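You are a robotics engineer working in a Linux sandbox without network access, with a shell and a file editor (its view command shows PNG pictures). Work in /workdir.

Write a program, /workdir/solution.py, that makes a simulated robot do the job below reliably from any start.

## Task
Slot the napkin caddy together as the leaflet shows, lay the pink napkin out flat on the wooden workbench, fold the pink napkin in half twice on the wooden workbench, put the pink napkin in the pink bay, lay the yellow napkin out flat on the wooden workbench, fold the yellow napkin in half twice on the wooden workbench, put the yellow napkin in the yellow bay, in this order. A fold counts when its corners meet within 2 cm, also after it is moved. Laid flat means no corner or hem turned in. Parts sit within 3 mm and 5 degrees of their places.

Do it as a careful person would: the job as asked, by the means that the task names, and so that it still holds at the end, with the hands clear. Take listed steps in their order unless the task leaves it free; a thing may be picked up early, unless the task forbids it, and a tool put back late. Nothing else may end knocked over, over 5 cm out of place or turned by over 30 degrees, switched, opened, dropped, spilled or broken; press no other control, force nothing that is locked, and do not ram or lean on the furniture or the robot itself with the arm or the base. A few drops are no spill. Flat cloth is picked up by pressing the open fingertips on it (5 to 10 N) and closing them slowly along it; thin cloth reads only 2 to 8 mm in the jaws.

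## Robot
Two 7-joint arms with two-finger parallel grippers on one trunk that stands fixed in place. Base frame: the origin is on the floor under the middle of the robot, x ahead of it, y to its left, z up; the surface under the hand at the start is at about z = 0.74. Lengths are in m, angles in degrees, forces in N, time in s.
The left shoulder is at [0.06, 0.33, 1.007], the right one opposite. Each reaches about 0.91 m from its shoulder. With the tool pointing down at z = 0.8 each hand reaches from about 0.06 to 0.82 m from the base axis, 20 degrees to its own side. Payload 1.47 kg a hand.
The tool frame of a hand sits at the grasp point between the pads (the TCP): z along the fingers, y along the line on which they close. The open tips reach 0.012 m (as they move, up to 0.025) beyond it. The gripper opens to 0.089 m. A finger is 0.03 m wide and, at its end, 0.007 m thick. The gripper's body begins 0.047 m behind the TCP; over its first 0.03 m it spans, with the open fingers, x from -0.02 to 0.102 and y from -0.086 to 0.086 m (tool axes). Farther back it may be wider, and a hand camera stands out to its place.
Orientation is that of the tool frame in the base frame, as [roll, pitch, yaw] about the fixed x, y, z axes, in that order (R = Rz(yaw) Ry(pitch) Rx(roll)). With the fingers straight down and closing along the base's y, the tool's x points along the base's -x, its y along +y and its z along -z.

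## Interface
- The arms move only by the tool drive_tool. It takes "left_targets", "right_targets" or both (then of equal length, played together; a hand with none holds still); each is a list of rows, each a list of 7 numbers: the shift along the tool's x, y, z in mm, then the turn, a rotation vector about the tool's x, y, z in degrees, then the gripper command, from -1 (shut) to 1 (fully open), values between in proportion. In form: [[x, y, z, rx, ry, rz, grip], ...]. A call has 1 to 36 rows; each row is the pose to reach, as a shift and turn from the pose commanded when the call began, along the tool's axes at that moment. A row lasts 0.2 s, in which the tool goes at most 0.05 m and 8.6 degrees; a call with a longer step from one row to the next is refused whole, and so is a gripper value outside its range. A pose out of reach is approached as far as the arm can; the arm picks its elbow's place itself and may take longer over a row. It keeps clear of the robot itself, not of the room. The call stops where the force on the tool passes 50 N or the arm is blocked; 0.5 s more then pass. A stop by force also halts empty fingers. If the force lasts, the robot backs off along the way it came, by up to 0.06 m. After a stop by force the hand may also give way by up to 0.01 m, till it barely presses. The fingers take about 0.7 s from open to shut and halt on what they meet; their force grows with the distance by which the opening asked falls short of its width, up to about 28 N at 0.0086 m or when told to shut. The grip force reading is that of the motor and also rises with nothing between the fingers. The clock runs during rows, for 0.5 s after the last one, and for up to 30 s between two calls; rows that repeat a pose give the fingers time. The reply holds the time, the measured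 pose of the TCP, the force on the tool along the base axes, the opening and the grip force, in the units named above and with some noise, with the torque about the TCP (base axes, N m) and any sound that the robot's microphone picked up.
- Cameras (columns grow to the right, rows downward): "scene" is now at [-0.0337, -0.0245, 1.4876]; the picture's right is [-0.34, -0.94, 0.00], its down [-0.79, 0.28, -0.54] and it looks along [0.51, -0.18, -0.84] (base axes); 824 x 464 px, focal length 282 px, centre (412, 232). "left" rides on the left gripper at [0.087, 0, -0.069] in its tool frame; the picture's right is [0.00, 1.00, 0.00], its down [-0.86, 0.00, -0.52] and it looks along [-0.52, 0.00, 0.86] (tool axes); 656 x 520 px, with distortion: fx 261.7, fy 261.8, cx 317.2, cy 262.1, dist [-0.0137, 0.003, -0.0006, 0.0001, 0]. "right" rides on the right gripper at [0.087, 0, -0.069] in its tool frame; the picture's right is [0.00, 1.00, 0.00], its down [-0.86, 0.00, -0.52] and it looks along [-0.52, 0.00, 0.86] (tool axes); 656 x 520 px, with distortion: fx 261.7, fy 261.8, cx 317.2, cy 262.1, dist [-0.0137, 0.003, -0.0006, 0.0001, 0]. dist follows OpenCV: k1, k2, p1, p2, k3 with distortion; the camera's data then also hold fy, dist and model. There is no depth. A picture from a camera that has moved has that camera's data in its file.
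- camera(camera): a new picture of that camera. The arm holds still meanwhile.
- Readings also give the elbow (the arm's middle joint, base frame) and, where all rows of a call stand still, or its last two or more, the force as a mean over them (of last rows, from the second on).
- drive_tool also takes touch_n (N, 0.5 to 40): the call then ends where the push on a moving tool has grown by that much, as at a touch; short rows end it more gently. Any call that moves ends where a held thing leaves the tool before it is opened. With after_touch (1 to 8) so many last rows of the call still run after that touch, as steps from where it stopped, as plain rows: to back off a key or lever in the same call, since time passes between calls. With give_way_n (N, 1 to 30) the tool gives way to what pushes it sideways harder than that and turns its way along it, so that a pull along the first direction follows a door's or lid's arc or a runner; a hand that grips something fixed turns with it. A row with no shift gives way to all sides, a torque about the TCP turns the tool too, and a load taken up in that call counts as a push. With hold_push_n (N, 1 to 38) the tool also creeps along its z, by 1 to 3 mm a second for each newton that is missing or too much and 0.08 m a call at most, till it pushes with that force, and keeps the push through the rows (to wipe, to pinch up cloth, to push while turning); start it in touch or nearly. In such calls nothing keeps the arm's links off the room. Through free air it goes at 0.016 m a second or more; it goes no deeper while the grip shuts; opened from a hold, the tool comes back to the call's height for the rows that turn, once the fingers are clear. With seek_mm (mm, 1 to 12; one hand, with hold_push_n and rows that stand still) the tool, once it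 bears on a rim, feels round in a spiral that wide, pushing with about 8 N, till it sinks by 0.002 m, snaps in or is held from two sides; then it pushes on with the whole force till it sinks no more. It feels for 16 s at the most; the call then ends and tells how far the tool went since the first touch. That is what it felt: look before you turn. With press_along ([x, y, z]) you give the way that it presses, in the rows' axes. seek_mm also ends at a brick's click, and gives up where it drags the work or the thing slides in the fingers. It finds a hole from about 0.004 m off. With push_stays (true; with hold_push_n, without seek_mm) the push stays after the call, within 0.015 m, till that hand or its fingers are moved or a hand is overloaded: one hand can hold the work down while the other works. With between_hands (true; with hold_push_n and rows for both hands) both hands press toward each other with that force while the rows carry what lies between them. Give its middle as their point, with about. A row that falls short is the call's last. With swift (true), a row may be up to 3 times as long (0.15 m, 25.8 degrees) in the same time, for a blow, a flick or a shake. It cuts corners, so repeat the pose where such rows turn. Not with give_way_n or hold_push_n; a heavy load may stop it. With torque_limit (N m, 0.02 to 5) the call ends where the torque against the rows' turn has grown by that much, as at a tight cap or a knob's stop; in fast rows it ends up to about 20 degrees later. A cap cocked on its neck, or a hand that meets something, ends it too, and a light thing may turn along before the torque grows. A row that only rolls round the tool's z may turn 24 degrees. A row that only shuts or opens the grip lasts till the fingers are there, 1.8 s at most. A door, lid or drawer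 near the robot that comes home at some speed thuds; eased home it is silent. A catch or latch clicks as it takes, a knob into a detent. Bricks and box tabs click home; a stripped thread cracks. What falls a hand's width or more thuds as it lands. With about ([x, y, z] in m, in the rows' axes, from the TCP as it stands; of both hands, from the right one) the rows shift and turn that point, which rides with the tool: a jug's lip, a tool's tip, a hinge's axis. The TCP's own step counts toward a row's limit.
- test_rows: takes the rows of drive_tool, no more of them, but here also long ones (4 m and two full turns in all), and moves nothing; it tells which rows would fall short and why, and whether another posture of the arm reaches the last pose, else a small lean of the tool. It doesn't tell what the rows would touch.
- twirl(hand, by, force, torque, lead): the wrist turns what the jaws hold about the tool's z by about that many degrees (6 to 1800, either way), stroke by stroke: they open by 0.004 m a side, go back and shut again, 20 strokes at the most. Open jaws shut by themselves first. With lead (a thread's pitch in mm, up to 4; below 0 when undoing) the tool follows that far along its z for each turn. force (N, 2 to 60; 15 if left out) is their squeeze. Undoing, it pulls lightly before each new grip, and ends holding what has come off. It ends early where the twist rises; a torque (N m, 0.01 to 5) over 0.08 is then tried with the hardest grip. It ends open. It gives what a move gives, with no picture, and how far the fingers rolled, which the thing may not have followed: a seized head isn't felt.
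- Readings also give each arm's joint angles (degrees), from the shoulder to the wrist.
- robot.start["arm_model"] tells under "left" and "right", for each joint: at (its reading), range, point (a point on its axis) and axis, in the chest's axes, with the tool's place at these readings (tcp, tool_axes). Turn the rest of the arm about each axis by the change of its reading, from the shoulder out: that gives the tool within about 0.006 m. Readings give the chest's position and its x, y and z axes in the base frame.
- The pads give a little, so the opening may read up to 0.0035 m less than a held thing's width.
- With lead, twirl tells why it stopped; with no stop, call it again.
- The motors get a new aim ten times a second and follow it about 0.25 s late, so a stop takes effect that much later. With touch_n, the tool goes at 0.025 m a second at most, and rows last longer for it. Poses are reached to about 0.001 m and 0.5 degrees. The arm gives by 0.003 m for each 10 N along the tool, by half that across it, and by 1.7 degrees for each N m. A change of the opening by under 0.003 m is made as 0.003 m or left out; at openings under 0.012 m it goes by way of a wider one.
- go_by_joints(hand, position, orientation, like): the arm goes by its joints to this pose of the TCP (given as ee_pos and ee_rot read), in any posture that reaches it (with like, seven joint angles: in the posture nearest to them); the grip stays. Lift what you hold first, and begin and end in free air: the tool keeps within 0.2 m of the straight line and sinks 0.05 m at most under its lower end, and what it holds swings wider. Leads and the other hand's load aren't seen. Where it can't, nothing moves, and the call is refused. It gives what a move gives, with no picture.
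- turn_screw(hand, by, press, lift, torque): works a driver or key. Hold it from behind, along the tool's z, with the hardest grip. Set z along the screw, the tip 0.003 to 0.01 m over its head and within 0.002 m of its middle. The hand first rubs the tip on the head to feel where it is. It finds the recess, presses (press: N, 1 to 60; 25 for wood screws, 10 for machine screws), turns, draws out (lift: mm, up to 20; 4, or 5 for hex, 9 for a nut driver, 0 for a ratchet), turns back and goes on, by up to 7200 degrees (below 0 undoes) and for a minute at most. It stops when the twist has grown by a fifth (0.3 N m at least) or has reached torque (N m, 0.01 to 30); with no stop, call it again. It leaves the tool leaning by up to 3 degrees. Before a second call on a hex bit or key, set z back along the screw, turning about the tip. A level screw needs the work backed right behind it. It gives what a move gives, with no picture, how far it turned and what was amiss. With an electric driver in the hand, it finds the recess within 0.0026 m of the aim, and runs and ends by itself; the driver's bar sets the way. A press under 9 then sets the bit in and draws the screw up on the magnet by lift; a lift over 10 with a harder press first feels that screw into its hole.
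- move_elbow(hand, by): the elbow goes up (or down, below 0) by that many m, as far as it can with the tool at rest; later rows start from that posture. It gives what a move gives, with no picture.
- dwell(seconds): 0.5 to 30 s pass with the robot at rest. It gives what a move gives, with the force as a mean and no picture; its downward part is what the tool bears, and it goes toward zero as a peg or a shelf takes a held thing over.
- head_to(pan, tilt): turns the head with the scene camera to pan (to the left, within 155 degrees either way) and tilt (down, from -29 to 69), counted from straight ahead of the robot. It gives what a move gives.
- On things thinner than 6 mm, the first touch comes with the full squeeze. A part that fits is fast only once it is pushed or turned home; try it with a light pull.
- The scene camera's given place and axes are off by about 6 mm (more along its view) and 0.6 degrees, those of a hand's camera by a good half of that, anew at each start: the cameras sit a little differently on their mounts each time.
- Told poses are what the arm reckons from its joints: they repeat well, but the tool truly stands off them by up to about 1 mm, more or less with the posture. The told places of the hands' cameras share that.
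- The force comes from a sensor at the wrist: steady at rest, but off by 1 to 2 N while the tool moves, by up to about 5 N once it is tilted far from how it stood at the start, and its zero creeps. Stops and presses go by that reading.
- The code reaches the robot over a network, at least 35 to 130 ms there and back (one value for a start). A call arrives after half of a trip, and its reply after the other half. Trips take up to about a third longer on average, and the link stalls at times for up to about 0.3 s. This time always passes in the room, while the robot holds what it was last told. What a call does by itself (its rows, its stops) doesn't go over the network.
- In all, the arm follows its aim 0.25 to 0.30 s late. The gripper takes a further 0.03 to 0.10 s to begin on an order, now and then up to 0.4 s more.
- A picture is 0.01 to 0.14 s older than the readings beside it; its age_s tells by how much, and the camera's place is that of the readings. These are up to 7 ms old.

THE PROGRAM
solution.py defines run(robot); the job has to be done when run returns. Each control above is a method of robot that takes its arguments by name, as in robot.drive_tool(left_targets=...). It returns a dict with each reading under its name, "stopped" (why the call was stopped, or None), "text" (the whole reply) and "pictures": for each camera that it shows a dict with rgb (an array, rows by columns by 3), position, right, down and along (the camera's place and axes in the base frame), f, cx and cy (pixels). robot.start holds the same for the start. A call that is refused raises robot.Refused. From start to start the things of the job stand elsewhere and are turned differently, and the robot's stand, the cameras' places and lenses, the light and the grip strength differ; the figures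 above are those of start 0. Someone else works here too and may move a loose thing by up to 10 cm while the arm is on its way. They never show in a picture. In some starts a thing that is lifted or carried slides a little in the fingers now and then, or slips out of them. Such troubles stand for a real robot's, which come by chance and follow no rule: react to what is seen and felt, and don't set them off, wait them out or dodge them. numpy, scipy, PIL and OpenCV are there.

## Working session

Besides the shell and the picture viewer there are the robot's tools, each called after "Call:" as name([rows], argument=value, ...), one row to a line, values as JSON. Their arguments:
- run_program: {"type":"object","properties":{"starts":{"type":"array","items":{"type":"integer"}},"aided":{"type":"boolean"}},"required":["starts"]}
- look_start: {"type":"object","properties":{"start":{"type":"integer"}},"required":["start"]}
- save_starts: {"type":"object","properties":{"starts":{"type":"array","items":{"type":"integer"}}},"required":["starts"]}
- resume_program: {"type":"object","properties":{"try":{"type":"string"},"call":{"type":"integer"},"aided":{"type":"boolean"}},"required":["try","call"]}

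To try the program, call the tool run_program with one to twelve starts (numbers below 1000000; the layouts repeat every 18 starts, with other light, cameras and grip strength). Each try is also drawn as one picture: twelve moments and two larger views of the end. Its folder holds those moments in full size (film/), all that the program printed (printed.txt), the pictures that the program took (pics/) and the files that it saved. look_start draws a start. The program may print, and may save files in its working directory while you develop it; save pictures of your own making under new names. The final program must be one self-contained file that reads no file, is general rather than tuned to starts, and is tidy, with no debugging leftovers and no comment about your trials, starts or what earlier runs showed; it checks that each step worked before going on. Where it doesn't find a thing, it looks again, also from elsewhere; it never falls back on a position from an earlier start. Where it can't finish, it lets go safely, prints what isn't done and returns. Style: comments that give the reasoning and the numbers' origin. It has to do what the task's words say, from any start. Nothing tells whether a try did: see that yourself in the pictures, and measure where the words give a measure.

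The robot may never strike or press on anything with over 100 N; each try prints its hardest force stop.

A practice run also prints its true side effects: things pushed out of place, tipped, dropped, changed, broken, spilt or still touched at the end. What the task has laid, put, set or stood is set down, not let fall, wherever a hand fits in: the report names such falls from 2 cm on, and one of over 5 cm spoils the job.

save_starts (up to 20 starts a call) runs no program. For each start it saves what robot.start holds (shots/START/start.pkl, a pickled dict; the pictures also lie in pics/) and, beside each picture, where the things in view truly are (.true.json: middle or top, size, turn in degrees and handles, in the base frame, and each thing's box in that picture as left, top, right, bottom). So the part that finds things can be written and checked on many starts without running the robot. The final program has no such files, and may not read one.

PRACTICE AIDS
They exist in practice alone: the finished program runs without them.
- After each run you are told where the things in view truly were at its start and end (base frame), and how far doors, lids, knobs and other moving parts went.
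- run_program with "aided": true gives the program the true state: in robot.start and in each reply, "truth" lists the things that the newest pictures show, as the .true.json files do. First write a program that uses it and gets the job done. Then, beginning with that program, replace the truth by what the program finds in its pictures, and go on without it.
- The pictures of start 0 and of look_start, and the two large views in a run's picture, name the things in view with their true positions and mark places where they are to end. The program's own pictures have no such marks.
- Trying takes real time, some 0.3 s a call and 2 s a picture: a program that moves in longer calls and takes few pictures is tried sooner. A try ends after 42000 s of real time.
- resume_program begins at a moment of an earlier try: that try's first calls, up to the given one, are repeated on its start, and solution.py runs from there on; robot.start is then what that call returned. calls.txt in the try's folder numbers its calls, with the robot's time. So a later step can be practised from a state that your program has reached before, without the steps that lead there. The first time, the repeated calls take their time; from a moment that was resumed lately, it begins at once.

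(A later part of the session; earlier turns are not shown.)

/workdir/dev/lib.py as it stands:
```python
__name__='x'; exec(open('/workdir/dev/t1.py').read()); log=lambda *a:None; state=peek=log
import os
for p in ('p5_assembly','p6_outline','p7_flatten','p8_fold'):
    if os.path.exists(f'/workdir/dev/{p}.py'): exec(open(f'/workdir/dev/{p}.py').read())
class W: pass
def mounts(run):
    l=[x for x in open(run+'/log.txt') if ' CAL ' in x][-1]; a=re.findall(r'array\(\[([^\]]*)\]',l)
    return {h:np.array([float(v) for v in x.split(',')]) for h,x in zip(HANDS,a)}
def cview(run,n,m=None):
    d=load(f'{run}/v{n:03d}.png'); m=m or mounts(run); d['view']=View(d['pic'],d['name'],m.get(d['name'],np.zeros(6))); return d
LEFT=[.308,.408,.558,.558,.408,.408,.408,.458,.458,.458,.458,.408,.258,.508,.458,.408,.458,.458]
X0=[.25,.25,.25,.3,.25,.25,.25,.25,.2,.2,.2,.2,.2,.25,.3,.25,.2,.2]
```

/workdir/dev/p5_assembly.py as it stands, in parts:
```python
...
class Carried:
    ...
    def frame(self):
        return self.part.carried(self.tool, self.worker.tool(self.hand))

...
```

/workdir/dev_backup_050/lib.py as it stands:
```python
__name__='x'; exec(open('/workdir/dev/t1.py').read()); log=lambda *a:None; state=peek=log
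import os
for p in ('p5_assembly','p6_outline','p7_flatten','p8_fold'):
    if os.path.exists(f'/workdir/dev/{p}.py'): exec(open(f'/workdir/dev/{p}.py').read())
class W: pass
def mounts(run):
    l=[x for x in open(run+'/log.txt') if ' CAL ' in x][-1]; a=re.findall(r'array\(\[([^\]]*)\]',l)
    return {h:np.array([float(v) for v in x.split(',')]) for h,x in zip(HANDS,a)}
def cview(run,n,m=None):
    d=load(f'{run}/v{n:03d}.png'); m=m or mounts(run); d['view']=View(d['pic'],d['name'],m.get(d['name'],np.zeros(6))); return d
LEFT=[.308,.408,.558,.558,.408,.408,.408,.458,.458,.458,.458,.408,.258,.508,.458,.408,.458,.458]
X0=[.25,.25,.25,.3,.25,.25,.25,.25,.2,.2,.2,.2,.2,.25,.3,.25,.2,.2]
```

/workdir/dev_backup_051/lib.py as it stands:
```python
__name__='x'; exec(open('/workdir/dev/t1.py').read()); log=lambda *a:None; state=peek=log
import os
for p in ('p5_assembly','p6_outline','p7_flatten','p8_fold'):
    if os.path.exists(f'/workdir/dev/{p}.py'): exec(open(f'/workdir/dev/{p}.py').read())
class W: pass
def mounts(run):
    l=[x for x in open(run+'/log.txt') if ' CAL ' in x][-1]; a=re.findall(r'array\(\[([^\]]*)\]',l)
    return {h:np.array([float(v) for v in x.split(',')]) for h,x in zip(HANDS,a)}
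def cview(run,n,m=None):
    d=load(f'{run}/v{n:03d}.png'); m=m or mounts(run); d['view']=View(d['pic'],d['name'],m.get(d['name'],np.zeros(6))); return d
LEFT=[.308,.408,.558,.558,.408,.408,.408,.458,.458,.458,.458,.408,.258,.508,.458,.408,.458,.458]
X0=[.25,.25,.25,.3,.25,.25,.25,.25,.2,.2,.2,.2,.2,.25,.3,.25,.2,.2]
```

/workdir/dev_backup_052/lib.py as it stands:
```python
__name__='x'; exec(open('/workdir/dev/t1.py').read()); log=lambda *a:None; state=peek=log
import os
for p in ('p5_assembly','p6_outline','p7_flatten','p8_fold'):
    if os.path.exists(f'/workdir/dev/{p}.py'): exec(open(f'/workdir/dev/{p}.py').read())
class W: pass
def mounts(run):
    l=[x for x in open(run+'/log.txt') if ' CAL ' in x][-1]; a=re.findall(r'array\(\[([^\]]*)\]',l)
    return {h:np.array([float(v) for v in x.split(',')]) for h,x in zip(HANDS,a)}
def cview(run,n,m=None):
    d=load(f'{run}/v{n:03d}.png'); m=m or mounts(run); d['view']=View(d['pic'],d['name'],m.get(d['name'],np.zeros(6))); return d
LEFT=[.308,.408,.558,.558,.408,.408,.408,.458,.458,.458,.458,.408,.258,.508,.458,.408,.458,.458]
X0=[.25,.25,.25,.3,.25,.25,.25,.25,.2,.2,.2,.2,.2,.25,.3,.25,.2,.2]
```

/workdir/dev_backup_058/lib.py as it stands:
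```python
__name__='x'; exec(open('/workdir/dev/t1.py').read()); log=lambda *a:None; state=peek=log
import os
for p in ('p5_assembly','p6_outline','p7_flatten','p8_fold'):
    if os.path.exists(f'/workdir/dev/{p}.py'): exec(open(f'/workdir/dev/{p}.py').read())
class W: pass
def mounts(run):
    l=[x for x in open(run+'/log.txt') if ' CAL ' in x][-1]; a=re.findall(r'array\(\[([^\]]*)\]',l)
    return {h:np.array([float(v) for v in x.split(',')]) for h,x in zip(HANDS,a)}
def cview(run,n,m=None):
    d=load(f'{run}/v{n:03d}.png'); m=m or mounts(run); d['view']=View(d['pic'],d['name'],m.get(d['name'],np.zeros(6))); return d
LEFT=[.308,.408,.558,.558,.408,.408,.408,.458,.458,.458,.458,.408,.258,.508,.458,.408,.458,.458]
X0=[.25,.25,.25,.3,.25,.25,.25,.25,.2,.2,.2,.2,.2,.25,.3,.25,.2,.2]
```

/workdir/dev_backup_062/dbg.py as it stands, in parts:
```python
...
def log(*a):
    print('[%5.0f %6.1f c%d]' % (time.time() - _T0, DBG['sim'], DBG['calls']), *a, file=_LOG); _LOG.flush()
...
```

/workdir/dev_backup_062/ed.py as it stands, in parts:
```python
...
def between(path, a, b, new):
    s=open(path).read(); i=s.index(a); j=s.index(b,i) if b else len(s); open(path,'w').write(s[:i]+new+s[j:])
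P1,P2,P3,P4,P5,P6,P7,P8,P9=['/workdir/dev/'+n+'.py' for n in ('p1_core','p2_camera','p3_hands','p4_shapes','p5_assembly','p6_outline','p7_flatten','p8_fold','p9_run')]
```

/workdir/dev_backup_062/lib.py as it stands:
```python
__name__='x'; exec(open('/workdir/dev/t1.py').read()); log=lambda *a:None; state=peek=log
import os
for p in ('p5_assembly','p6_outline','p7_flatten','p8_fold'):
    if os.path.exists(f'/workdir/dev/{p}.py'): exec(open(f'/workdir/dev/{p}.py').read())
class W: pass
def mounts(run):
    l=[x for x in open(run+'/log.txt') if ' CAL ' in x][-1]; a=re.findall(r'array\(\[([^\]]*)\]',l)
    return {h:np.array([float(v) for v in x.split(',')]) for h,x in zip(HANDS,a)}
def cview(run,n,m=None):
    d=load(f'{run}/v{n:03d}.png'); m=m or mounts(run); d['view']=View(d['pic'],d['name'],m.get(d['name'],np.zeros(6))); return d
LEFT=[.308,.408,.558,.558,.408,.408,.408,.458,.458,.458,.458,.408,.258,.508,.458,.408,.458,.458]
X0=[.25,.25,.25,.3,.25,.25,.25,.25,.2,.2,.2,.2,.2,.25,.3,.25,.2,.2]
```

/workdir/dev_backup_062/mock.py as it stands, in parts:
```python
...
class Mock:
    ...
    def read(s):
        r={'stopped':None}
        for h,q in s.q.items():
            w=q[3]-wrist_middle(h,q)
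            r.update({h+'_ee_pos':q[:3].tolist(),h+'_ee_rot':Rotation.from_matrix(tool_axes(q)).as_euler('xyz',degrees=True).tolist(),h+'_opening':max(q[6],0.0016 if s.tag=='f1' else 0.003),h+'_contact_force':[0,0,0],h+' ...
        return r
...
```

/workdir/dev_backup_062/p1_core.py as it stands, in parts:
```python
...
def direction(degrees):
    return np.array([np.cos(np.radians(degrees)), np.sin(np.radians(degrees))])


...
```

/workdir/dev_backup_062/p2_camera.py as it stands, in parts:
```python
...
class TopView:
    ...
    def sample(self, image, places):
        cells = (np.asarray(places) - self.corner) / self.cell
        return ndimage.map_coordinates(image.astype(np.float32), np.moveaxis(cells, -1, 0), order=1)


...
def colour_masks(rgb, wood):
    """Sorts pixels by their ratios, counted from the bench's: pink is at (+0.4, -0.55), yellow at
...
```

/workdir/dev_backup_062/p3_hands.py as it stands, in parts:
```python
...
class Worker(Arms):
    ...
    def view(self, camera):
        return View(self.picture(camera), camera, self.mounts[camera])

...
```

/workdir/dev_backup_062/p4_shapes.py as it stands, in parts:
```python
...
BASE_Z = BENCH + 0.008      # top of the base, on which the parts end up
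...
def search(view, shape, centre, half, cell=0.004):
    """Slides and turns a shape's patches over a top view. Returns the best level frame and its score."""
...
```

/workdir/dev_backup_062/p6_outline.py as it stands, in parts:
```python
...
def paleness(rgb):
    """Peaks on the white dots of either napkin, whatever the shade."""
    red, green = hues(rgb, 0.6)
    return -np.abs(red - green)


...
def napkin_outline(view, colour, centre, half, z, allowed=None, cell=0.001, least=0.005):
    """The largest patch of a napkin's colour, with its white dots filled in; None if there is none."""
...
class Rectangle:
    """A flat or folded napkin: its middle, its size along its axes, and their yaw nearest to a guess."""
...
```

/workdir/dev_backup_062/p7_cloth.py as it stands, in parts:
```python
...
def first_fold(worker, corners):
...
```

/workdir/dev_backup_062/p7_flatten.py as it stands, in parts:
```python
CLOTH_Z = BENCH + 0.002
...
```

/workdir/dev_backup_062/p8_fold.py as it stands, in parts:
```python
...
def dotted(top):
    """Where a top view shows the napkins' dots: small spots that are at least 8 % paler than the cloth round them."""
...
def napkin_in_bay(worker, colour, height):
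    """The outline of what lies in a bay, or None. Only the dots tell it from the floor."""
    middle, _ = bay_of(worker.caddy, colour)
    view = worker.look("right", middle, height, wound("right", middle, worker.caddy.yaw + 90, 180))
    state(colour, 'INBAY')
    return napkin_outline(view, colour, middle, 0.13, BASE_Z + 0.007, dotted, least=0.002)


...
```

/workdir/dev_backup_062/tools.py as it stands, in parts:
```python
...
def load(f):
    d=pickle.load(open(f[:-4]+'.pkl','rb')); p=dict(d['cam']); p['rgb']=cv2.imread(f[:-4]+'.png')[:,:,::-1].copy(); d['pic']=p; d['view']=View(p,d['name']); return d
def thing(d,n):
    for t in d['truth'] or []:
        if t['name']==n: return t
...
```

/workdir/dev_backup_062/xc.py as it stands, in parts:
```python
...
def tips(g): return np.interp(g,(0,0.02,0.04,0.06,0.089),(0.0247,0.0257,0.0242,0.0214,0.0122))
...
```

View /workdir/dev/v.png

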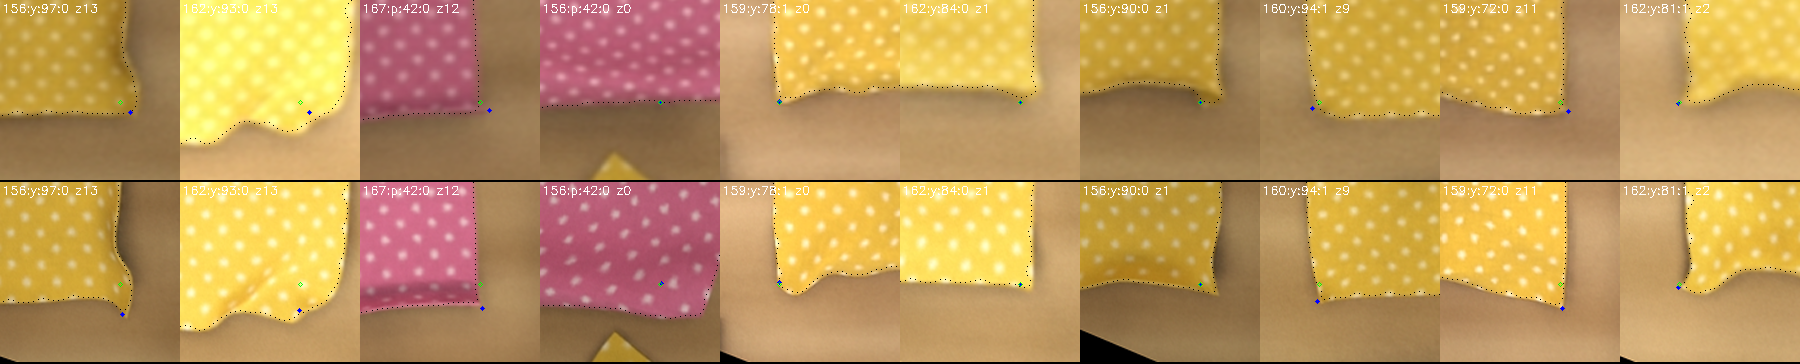

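```bash
cd /workdir; cat > dev/k11.py <<'EOF'
exec(open('/workdir/dev/lib.py').read())
import ast
D=[]
for f in sorted(glob.glob('/workdir/runs/058_start*/log.txt')):
    run=f[:-8]; mm=mounts(run)
    for l in open(f):
        m=re.search(r'LIPS (\w+) (\d+) (\[.*?\]) (\[.*?\])',l)
        if not m: continue
        col,n=m[1],int(m[2]); d0=cview(run,n,mm); T=thing(d0,col+' napkin')
        if T is None: continue
        O=[napkin_outline(cview(run,n+k,mm)['view'],col,T['centre'][:2],0.19,CLOTH_Z) for k in range(3)]
        R=Rectangle(O[0],0)
        D.append(dict(name=(run[-3:],col[0],n),true=ast.literal_eval(m[3]),old=ast.literal_eval(m[4]),pts=[o.points for o in O],lens=[o.top.view.frame.origin for o in O],mid=R.middle,ahead=R.ahead,left=R.left,size=R.size,c=np.array(T['own_corners'])))
pickle.dump(D,open('/workdir/dev/k11.pkl','wb'))
EOF
python3 dev/k11.py; cat > dev/k12.py <<'EOF'
import pickle,numpy as np
D=pickle.load(open('/workdir/dev/k11.pkl','rb')); Z=0.742
def est(d,row,col,w,soft):
    out=d['ahead']*(1,-1)[row]; be=d['left']*(1,-1)[col]; tips=[]
    for k in (0,1+col):
        p=d['pts'][k]; s=p@(out+w*be); wt=np.exp((s-s.max())/soft); tips.append(wt@p/wt.sum())
    L=np.array([d['lens'][0],d['lens'][1+col]]); tips=np.array(tips); slope=(tips-L[:,:2])/(L[:,2:]-Z)
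    ds=slope[1]-slope[0]; dt=tips[1]-tips[0]; g=out+w*be
    return 1000*np.array([dt@out/(ds@out),dt@ds/(ds@ds)])
for w,soft in((1,0.0007),(0.5,0.0007),(0.3,0.0007),(0.5,0.002)):
  for j in (0,1):
    for row in (0,1):
        T=np.array([d['true'][2*row+c] for d in D for c in(0,1)]); M=np.array([est(d,row,c,w,soft)[j] for d in D for c in(0,1)])
        if row==0: print(w,soft,j,'far  ',' '.join('%d-%d:%s'%(lo,hi,np.percentile(M[(T>=lo)&(T<=hi)],[3,10,50,80,90]).round().astype(int).tolist()) for lo,hi in((-5,3),(4,7),(8,10),(11,30))).replace(', ',','))
        else: print('            near ',' '.join('%d-%d:%s'%(lo,hi,np.percentile(M[(T>=lo)&(T<=hi)],[3,10,50,80,90]).round().astype(int).tolist()) for lo,hi in((-5,3),(4,7),(8,30))).replace(', ',','))
EOF
python3 dev/k12.py
```

```text
1 0.0007 0 far   -5-3:[-1,-1,2,5,7] 4-7:[2,2,5,6,8] 8-10:[1,3,8,9,10] 11-30:[5,6,9,11,13]
            near  -5-3:[-2,0,2,4,4] 4-7:[2,2,5,7,8] 8-30:[6,7,10,13,15]
1 0.0007 1 far   -5-3:[-2,-1,2,4,6] 4-7:[2,2,5,6,8] 8-10:[2,2,7,9,10] 11-30:[4,5,8,10,11]
            near  -5-3:[-2,-1,1,3,5] 4-7:[1,2,4,6,7] 8-30:[5,6,9,13,14]
0.5 0.0007 0 far   -5-3:[-2,0,2,5,6] 4-7:[2,2,6,7,9] 8-10:[1,3,7,9,10] 11-30:[4,6,8,11,12]
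            near  -5-3:[-2,-1,1,3,6] 4-7:[2,2,5,7,8] 8-30:[4,6,9,13,15]
0.5 0.0007 1 far   -5-3:[-2,-1,2,5,6] 4-7:[1,2,4,6,8] 8-10:[1,2,7,8,9] 11-30:[4,5,8,10,11]
            near  -5-3:[-2,-2,1,3,6] 4-7:[1,2,3,6,7] 8-30:[1,5,7,12,14]
0.3 0.0007 0 far   -5-3:[-2,-1,2,5,7] 4-7:[0,2,5,6,7] 8-10:[1,3,7,8,9] 11-30:[1,5,8,10,12]
            near  -5-3:[-2,-2,1,4,7] 4-7:[1,2,4,7,8] 8-30:[4,6,8,13,14]
0.3 0.0007 1 far   -5-3:[-2,-1,2,5,7] 4-7:[-3,1,4,6,7] 8-10:[1,3,7,8,9] 11-30:[-2,4,7,9,10]
            near  -5-3:[-3,-2,1,4,8] 4-7:[0,1,3,6,8] 8-30:[1,3,6,11,13]
0.5 0.002 0 far   -5-3:[-1,0,2,6,6] 4-7:[1,2,5,7,8] 8-10:[1,3,7,8,10] 11-30:[5,6,8,11,12]
            near  -5-3:[-2,-1,1,4,6] 4-7:[1,2,4,7,8] 8-30:[5,6,8,13,14]
0.5 0.002 1 far   -5-3:[-1,-1,2,5,7] 4-7:[1,1,4,6,8] 8-10:[1,3,7,8,9] 11-30:[3,5,7,9,10]
            near  -5-3:[-2,-1,1,4,6] 4-7:[1,1,3,6,7] 8-30:[2,4,6,12,13]
```

```bash
cd /workdir; python3 - <<'EOF'
import pickle,glob,numpy as np
a=[]
for f in glob.glob('/workdir/runs/05[2468]_start*/v003.pkl'):
    d=pickle.load(open(f,'rb')); c=d['cam']
    if d['name']=='left': a.append([c['f'],c['cx'],c['cy'],c['dist'][0]])
a=np.array(a); print(len(a),a.min(0),a.max(0))
EOF
cat dev/mock.py; cat dev/t58.py | head -30; cat dev/bf.sh
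```

```text
48 [ 2.617e+02  3.172e+02  2.621e+02 -1.370e-02] [ 2.617e+02  3.172e+02  2.621e+02 -1.370e-02]
exec(open('/workdir/dev/lib.py').read())
if os.path.exists('/workdir/dev/p9_run.py'): exec(open('/workdir/dev/p9_run.py').read())
LOGS=[]; log=lambda *a:LOGS.append(a)
class Refused(Exception): pass
class Mock:
    Refused=Refused
    def __init__(s):
        s.q={'left':pose((0.3,0.4),1.0,180,0,0,0.089),'right':pose((0.3,-0.4),1.0,-180,0,0,0.089)}; s.tag=''; s.start=s.read(); s.worst={}
    def read(s):
        r={'stopped':None}
        for h,q in s.q.items():
            w=q[3]-wrist_middle(h,q)
            r.update({h+'_ee_pos':q[:3].tolist(),h+'_ee_rot':Rotation.from_matrix(tool_axes(q)).as_euler('xyz',degrees=True).tolist(),h+'_opening':max(q[6],0.0016 if s.tag=='f1' else 0.003),h+'_contact_force':[0,0,0],h+'_joint angles':[0]*6+[w if h=='left' else -w]})
        return r
    def note(s,h,q):
        for k,v in (('reach',reach_left(h,q)),('room',room_left(h,q)),('wrist',168-abs(q[3]-wrist_middle(h,q)))):
            if v<s.worst.get((s.tag,h,k),(0,))[0]: s.worst[s.tag,h,k]=(round(v,3),q.round(3))
    def drive_tool(s,**k):
        for h in HANDS:
            rows=k.get(h+'_targets')
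            if rows is None: continue
            assert 1<=len(rows)<=36
            q0=s.q[h].copy(); A=tool_axes(q0); P,Rp=q0[:3],A; q=q0
            for r in rows:
                p=q0[:3]+A@np.array(r[:3])/1000; R=A@Rotation.from_rotvec(r[3:6],degrees=True).as_matrix()
                assert np.linalg.norm(p-P)<=0.0501 and np.degrees(Rotation.from_matrix(Rp.T@R).magnitude())<=8.6,(r,s.tag)
                P,Rp=p,R; y,pi,ro=Rotation.from_matrix(R@FINGERS_DOWN).as_euler('ZYX',degrees=True)
                q=pose(p,p[2],q[3]+wrap(y-q[3]),pi,-ro,(r[6]+1)/2*FULL_GAP); s.note(h,q)
            s.q[h]=q
        return s.read()
    def go_by_joints(s,hand,position,orientation,like):
        y,pi,ro=Rotation.from_matrix(Rotation.from_euler('xyz',orientation,degrees=True).as_matrix()@FINGERS_DOWN).as_euler('ZYX',degrees=True)
        near=wrist_middle(hand,position)+(like[6] if hand=='left' else -like[6])
        s.q[hand]=pose(position,position[2],near+wrap(y-near),pi,-ro,s.q[hand][6]); s.note(hand,s.q[hand]); return s.read()
    def dwell(s,seconds): return s.read()
class Rc:
    def __init__(s,m,size,yaw=0): s.middle=np.array(m,float); s.size=np.array(size,float); s.yaw=yaw; s.ahead=direction(yaw); s.left=direction(yaw+90); s.top=None; s.tips=np.array([[1,1],[1,-1],[-1,1],[-1,-1]])*s.size/2
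    def fits(s,*a): return True
    def end_spans(s,a): return np.array([0.127]*2)
if __name__=='x':
  import json
  RealRect=Rectangle
  for n in range(18):
    T=json.load(open(glob.glob(f'shots/{n}/**/*scene*.true.json',recursive=True)[0])); T=T if isinstance(T,list) else T.get('things',T); c=[t for t in T if t['name']=='napkin caddy'][0]
    r=Mock(); w=Worker(r); w.view=lambda cam:None; cyaw=[v for k,v in c.items() if 'turn' in k or 'yaw' in k][0]+90; w.caddy=Frame.level(c['centre'][:2],BASE_Z,cyaw)
    sp=Space(X0[n],X0[n]+0.3,w.caddy.xy[1]+0.37,LEFT[n],cKDTree([[9,9]])); size=[[HALF,NAPKIN]]
    def see_napkin(worker,colour,space,height=0.4):
        xy=worker.last_seen[colour]; worker.look('left',xy,height,wound('left',xy,180)); return Rc(xy,size[0])
    napkin_in_bay=lambda w,c,h:Rc(bay_of(w.caddy,c)[0],[HALF]*2); Rectangle=lambda o,y:o; bench_edge=lambda *a:None; base_in=lambda *a:None; corner_shade=lambda *a:0; crimp=lambda c:30
    for col in ('pink','yellow'):
        w.last_seen[col]=sp.middle; sq=Rc(sp.middle,[NAPKIN]*2); size[0]=[HALF,NAPKIN]
        r.tag='iron'; n0=len(LOGS); [iron(w,st+o*(HALF*1.41 if abs(o[0]*o[1])>0.1 else HALF),o) for st,o in strokes(sq,False)]; ok=[l[1][0] for l in LOGS[n0:] if l[0]=='IRON']
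        r.tag='f1'; w.last_seen[col]=sp.middle-[0.064,0]; st=first_fold(w,col,sp,sq,True)
        r.tag='f2'; sq=second_fold(w,col,sp,st,True); size[0]=[HALF,HALF]; sq.size=np.array([HALF,HALF])
        r.tag='bay'+col; put_in_bay(w,col,sp,sq)
    print(n,round(cyaw),''.join(ok),[l[1].round(2) for l in LOGS if l[0]=='NOIRON'],{k:v[0] for k,v in r.worst.items()}); LOGS.clear()
exec(open('/workdir/dev/mock.py').read().split("if __name__=='x':")[0])
import warnings; warnings.simplefilter('ignore')
find_caddy=lambda w:None
for run,pics in (('057_start149',(23,24,28)),('057_start152',(24,29,34,39)),('057_start151',(24,27)),('057_start148',(22,25)),('057_start145',(26,44)),('057_start146',(47,52)),('057_start154',(32,)),('057_start155',(44,)),('057_start144',(22,))):
    run='/workdir/runs/'+run; t=open(run+'/log.txt').read()
    a=re.search(r'CAL \[([^\]]*)\] (\S+)',t); r=Mock(); r.tag='f1'; w=Worker(r); w.caddy=Frame.level([float(x) for x in a[1].split()][:2],BASE_Z,float(a[2]))
    n=int(re.findall(r'pic v(\d+)',t[:t.index('EDGES')])[-1]); w.view=lambda c:cview(run,n)['view']
    sp=survey(w); print(run[-3:],*np.round([sp.near,sp.end,sp.y,sp.left],3))
    for n in pics:
        o=napkin_in(w,cview(run,n)['view'],'pink',sp,sp.middle,0.3)
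        out=[]
        for worn in (False,True):
            sc,p=best_pair(w,o,sp,0,True,worn,lambda:0); out.append((round(float(sc),2),p and (bool(p.turns_over),round(p.turn),round(float(p.width),3))))
        print('   ',n,lies_open(o),out,'near margin %.0f'%(1000*(o.points[:,0].min()-sp.near)))
r.read0=r.read; r.read=lambda:dict(r.read0(),time_s=0); w.reading=r.read(); n=22; w.last_seen['pink']=sp.middle
hs=iter([np.array([[.01,.01],[0,.01]]),np.array([[.01,0],[0,.01]]),np.array([[.01,.01],[0,.01]]),np.array([[.01,.01],[0,.01]])]+[np.ones((2,2))]*50)
real=lip_heights; lip_heights=lambda *a:(real(*a),next(hs))[1]; LOGS.clear()
try: print(lay_flat(w,'pink',None,sp,False,np.random.default_rng(0)).size)
except Failed as e: print(e)
print([l[:2] if l[0]=='TWO' else l[0] for l in LOGS if l[0] in('TWO','IRON','ONE')][:30], {k:v[0] for k,v in r.worst.items()})
#!/bin/sh
# bf.sh exp.py : dev build of everything
cd /workdir; dev/build.sh p1_core.py p2_camera.py p3_hands.py p4_shapes.py p4b_stray.py p5_assembly.py p6_outline.py p7_flatten.py p8_fold.py p9_run.py dbg.py "$@"
```

```bash
cd /workdir; grep -l "did not get into its bay" runs/05*/log.txt; for f in $(grep -l "did not get into its bay" runs/05*/log.txt); do echo $f; grep -E "INBAY|PINCH|SPOILT|STATE seen|FAILED" $f | grep -B3 -A2 "did not get" | cut -c1-150; done
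```

```text
(no output)
```

```bash
cd /workdir; grep -h SPOILT runs/05*/log.txt | cut -c22- | sed 's/^[^S]*//; s/pink\|yellow/X/' | sort | uniq -c; grep -E "INBAY|PINCH|SPOILT|STATE seen|FAILED|OVER|BAY" runs/054_start121/log.txt | tail -8 | cut -c1-170;  grep -l -E "PINCH" runs/053*/log.txt runs/055*/log.txt; tail -3 runs/054_start121/printed.txt
```

```text
     61 
      3 SPOILT the first fold of the X napkin is uneven
      1 SPOILT the folded X napkin could not be slid to the bench's edge
      2 SPOILT the second fold of the X napkin is uneven
[ 3821 1229.1 c721] STATE seen area 0.258 open 0.26 top 0.77 d [18, 33, 4, 13, 17, 29] [[0.308, 0.268, 0.751], [0.324, 0.274, 0.757], [0.295, 0.275, 0.741], [0.298, 0.272
[ 3875 1242.2 c729] STATE seen area 0.256 open 0.26 top 0.77 d [18, 34, 5, 14, 19, 30] [[0.293, 0.516, 0.753], [0.299, 0.499, 0.758], [0.3, 0.528, 0.739], [0.297, 0.525, 
[ 4013 1268.2 c741] OVER [0.0023, 0.0021]
[ 4053 1273.9 c746] OVER [0.0023, 0.0029]
[ 4161 1286.6 c753] BAY [ 0.4727 -0.1905  0.748 ] -0.2699341375311392 [   0.5504   -0.146     0.792  -180.2699    0.      -16.        0.    ]
[ 4256 1299.5 c760] STATE INBAY open 0.31 top 0.805 d [213, 205, 10, 8, 17, 213] [[0.509, -0.113, 0.749], [0.54, -0.323, 0.77], [0.496, -0.123, 0.755], [0.502, -0.114, 0.
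[ 4259 1301.0 c762] STATE INBAY open 0.31 top 0.805 d [213, 205, 10, 8, 17, 213] [[0.509, -0.113, 0.749], [0.54, -0.323, 0.77], [0.496, -0.123, 0.755], [0.502, -0.114, 0.
[ 4324 1311.8 c769] PINCH 2 [0.0016]
Refused: row 1 steps farther than a row can; nothing moved
```

```bash
cd /workdir; cat > dev/k6.py <<'EOF'
exec(open('/workdir/dev/lib.py').read())
rows=pickle.load(open('/workdir/dev/k2.pkl','rb'))
def undotted(top):
    light = ndimage.gaussian_filter(np.log(top.rgb.sum(2) + 1.0), 0.5)
    return ndimage.grey_opening(light, footprint=cv2.getStructuringElement(cv2.MORPH_ELLIPSE, (7, 7)))
def bright(top):
    dots=dotted(top); light=undotted(top)
    core=dots&colour_masks(top.rgb,top.wood)[col]
    return ndimage.binary_opening(ndimage.binary_dilation(dots,iterations=4)&(light>np.median(light[core])-TH),iterations=3)
r=sorted([x for x in rows if x[1]=='INBAY' and x[4]<100],key=lambda x:-x[4]); res=[]
for run,_,n,col,sp,s2 in r:
    d=cview(run,n); v=d['view']; T=thing(d,col+' napkin'); c=np.array(T['own_corners']); mid=np.median(c,0); out=[]
    for TH in (0.3,0.22):
        o=napkin_outline(v,col,T['centre'][:2],0.13,BASE_Z+0.007,bright,least=0.002); R=Rectangle(o,0)
        sg=np.sign([(mid[:2]-R.middle)@R.ahead,(mid[:2]-R.middle)@R.left])
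        L=undotted(o.top); slope = ndimage.gaussian_gradient_magnitude(L, 1.2) * (ndimage.distance_transform_edt(o.mask) > 5)
        depths = np.mgrid[10:35, 10:35].reshape(2, -1).T / 1000
        out.append(1000*np.sort(o.top.sample(slope, R.middle + (R.size/2-depths)*sg @ [R.ahead,R.left]))[-20])
        out+=[*(R.size*1000),1000*np.linalg.norm(R.points-R.size/2*sg,axis=1).min(),1000*R.dent,1000*R.bulge]
    res.append([sp,s2,int(run.split('/')[-1][:3]),*out])
res=np.array(res).round().astype(int); np.save('/workdir/dev/k6.npy',res)
for k,nm in ((3,'slope.3'),(6,'gap.3'),(9,'slope.22'),(12,'gap.22'),(13,'dent'),(14,'bulge')):
    print(nm,'bad',res[res[:,0]>20,k].tolist(),'\n   ok old',sorted(res[(res[:,0]<=20)&(res[:,2]<56),k].tolist()),'\n   ok new',sorted(res[(res[:,0]<=20)&(res[:,2]>=56),k].tolist()))
print(res[res[:,0]>20][:,[0,2]].tolist()); print(res[:,10:12].min(0),res[:,10:12].max(0))
EOF
python3 dev/k6.py
```

```text
slope.3 bad [10, 43, 41, 60, 43, 42, 19, 26, 34, 23, 7, 19, 59, 13, 19, 18, 15] 
   ok old [6, 6, 7, 7, 8, 8, 8, 8, 9, 9, 10, 10, 11, 11, 11, 12, 12, 12, 13, 14, 16, 17, 23, 25, 30, 30, 33, 45, 49] 
   ok new [5, 5, 6, 6, 7, 7, 7, 7, 8, 9, 9, 9, 9, 9, 9, 10, 10, 11, 11, 12, 13, 13, 14, 20, 23, 25, 27]
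gap.3 bad [4, 5, 5, 3, 4, 4, 14, 4, 4, 6, 6, 1, 6, 4, 3, 1, 4] 
   ok old [1, 1, 1, 1, 2, 2, 2, 3, 3, 3, 4, 4, 4, 4, 4, 5, 5, 5, 5, 5, 5, 5, 6, 6, 6, 7, 7, 9, 13] 
   ok new [1, 1, 2, 3, 3, 3, 4, 4, 4, 4, 4, 4, 4, 4, 4, 4, 5, 5, 5, 5, 5, 5, 6, 6, 7, 8, 9]
slope.22 bad [11, 24, 40, 59, 16, 43, 19, 26, 34, 22, 7, 13, 8, 12, 17, 17, 14] 
   ok old [6, 7, 7, 7, 8, 8, 8, 8, 8, 9, 10, 10, 10, 11, 11, 11, 12, 12, 12, 13, 14, 14, 14, 15, 19, 25, 26, 30, 46] 
   ok new [5, 5, 6, 6, 7, 7, 7, 7, 7, 8, 9, 9, 9, 9, 9, 9, 9, 10, 10, 11, 11, 12, 12, 13, 14, 22, 23]
gap.22 bad [4, 2, 4, 3, 15, 4, 13, 4, 4, 3, 6, 0, 4, 5, 14, 9, 4] 
   ok old [0, 0, 1, 1, 1, 1, 2, 2, 2, 3, 3, 3, 4, 4, 4, 4, 4, 4, 4, 5, 5, 5, 5, 5, 5, 6, 6, 8, 12] 
   ok new [0, 1, 1, 2, 2, 2, 3, 3, 3, 3, 3, 4, 4, 4, 4, 4, 4, 4, 4, 5, 5, 5, 5, 6, 6, 6, 8]
dent bad [3, 19, 14, 6, 12, 4, 10, 5, 5, 42, 4, 6, 11, 5, 10, 8, 4] 
   ok old [2, 3, 3, 3, 4, 4, 4, 5, 5, 5, 5, 6, 6, 7, 7, 8, 9, 9, 11, 11, 13, 24, 28, 28, 36, 40, 40, 41, 45] 
   ok new [2, 2, 2, 3, 3, 3, 3, 4, 4, 4, 4, 4, 5, 5, 6, 6, 6, 10, 10, 11, 12, 12, 18, 27, 32, 34, 40]
bulge bad [3, 5, 6, 4, 6, 3, 5, 3, 6, 6, 5, 5, 12, 2, 2, 3, 2] 
   ok old [2, 2, 2, 2, 3, 3, 3, 3, 4, 4, 4, 4, 4, 4, 5, 5, 5, 5, 6, 6, 6, 6, 6, 6, 6, 7, 8, 13, 18] 
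   ok new [2, 2, 2, 2, 2, 2, 2, 2, 3, 3, 3, 3, 3, 3, 3, 3, 4, 4, 4, 5, 6, 6, 6, 8, 8, 9, 16]
[[40, 56], [38, 51], [38, 52], [32, 54], [29, 52], [28, 52], [27, 54], [24, 52], [24, 58], [24, 52], [24, 52], [23, 52], [23, 54], [22, 51], [22, 51], [21, 58], [21, 52]]
[106 120] [135 129]
```

```bash
cd /workdir; cat > /tmp/e.py <<'EOF'
exec(open('/workdir/dev/ed.py').read())
between(P8,'def corner_shade(','def first_fold(','''def undotted(top):
    """The logarithm of a top view's brightness, with the dots wiped out."""
    light = ndimage.gaussian_filter(np.log(top.rgb.sum(2) + 1.0), 0.5)
    return ndimage.grey_opening(light, footprint=cv2.getStructuringElement(cv2.MORPH_ELLIPSE, (7, 7)))


def corner_shade(outline, folded, toward):
    """The steepest change of brightness, per mm, from 11 to 42 mm inside the corner that lies toward a direction.
    Smooth cloth stays under 2 %; the edge of a layer that falls short or is turned up makes 3 to 6 %."""
    slope = ndimage.gaussian_gradient_magnitude(undotted(outline.top), 1.2) * (ndimage.distance_transform_edt(outline.mask) > 5)
    axes = np.array([folded.ahead, folded.left])
    depths = np.mgrid[11:42, 11:42].reshape(2, -1).T / 1000
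    return np.sort(outline.top.sample(slope, folded.middle + (folded.size / 2 - depths) * np.sign(axes @ toward) @ axes))[-25]


''')
between(P8,'def dotted(','def napkin_in_bay(','''def dotted(top):
    """Where a top view shows the napkins' dots, which are small spots at least 8 % paler than the cloth round
    them, and the hem beyond the last dots, which is much brighter than the bay's floor."""
    pale = ndimage.gaussian_filter(paleness(top.rgb), 1)
    labels, _ = ndimage.label(ndimage.white_tophat(pale, size=7) > 0.08)
    sizes = np.bincount(labels.ravel())
    near = ndimage.distance_transform_edt(~((sizes > 4) & (sizes < 60))[labels]) < 8
    dots, light = ndimage.distance_transform_edt(near) > 7, undotted(top)
    return dots | ndimage.binary_dilation(dots, iterations=5) & (light > np.median(light[dots]) - 0.27) if dots.any() else dots


''')
EOF
python3 /tmp/e.py; cat dev/ed.py; cat > dev/k6.py <<'EOF'
exec(open('/workdir/dev/lib.py').read())
rows=pickle.load(open('/workdir/dev/k2.pkl','rb'))
for kind in ('INBAY','FOLD2'):
  r=sorted([x for x in rows if x[1]==kind and x[4]<100],key=lambda x:-x[4]); res=[]
  for run,_,n,col,sp,s2 in r:
    m=mounts(run) if ' CAL ' in open(run+'/log.txt').read() else {'x':0}
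    d=cview(run,n,m); v=d['view']; T=thing(d,col+' napkin'); c=np.array(T['own_corners']); mid=np.median(c,0)
    o=napkin_outline(v,col,T['centre'][:2],0.13,BASE_Z+0.007,dotted,least=0.002) if kind=='INBAY' else napkin_outline(v,col,T['centre'][:2],0.12,CLOTH_Z)
    R=Rectangle(o,0)
    res.append([sp,int(run.split('/')[-1][:3]),1000*corner_shade(o,R,mid[:2]-R.middle),1000*max(R.dent,R.bulge,R.gaps.max()),*(R.size*1000)])
  res=np.array(res).round().astype(int)
  for k,nm in ((2,'slope'),(3,'rough')):
    print(nm,'bad',res[res[:,0]>20,k].tolist(),'\n   ok old',sorted(res[(res[:,0]<=20)&(res[:,1]<56),k].tolist()),'\n   ok new',sorted(res[(res[:,0]<=20)&(res[:,1]>=56),k].tolist()))
  print(res[:,4:].min(0),res[:,4:].max(0))
EOF
python3 dev/k6.py
```

```text
def sub(path, old, new):
    s=open(path).read(); assert s.count(old)==1,(path,old,s.count(old)); open(path,'w').write(s.replace(old,new))
def between(path, a, b, new):
    s=open(path).read(); i=s.index(a); j=s.index(b,i) if b else len(s); open(path,'w').write(s[:i]+new+s[j:])
P1,P2,P3,P4,P5,P6,P7,P8,P9=['/workdir/dev/'+n+'.py' for n in ('p1_core','p2_camera','p3_hands','p4_shapes','p5_assembly','p6_outline','p7_flatten','p8_fold','p9_run')]
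slope bad [11, 41, 38, 57, 43, 47, 18, 26, 46, 22, 8, 28, 72, 19, 24, 17, 15] 
   ok old [7, 8, 8, 8, 8, 8, 9, 9, 9, 10, 11, 12, 12, 12, 12, 13, 14, 14, 16, 17, 19, 20, 21, 23, 27, 27, 29, 43, 63] 
   ok new [6, 6, 7, 7, 8, 8, 9, 9, 10, 10, 10, 10, 10, 11, 11, 12, 13, 13, 13, 13, 14, 14, 15, 17, 18, 19, 22]
rough bad [4, 7, 13, 10, 8, 6, 17, 8, 6, 12, 9, 12, 16, 8, 6, 5, 7] 
   ok old [2, 5, 5, 5, 5, 6, 6, 6, 6, 7, 7, 7, 7, 7, 7, 7, 8, 8, 8, 9, 9, 9, 10, 10, 10, 10, 11, 11, 13] 
   ok new [4, 4, 4, 5, 5, 5, 5, 5, 5, 6, 6, 6, 6, 7, 7, 7, 8, 8, 9, 9, 9, 10, 10, 10, 11, 11, 13]
[126 121] [138 133]
slope bad [59, 8, 38, 57, 34, 12, 10, 24, 31, 57, 16, 15, 9, 22, 21, 58, 37, 17] 
   ok old [6, 6, 6, 7, 7, 7, 8, 8, 8, 8, 9, 9, 9, 10, 10, 10, 10, 11, 11, 13, 13, 13, 16, 16, 16, 18, 18, 19, 22, 25, 27, 28, 35, 46] 
   ok new [6, 8, 8, 9, 9, 9, 9, 9, 9, 10, 10, 10, 11, 11, 11, 12, 12, 12, 13, 14, 14, 14, 15, 15, 15, 16, 16, 16, 16, 17, 17, 18, 19, 19, 20, 21, 21, 21, 22, 23, 25, 27, 30]
rough bad [5, 5, 9, 6, 4, 6, 4, 3, 5, 3, 9, 5, 10, 2, 4, 10, 12, 5] 
   ok old [2, 2, 2, 2, 3, 3, 3, 3, 3, 3, 3, 3, 3, 3, 3, 3, 3, 4, 4, 4, 4, 4, 4, 4, 4, 5, 5, 5, 5, 6, 7, 7, 10, 12] 
   ok new [2, 3, 3, 3, 3, 3, 3, 4, 4, 4, 4, 4, 4, 4, 4, 5, 5, 5, 5, 5, 5, 5, 5, 6, 6, 6, 6, 6, 6, 6, 6, 6, 6, 6, 7, 7, 7, 7, 7, 8, 8, 8, 10]
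[126 125] [135 134]
```

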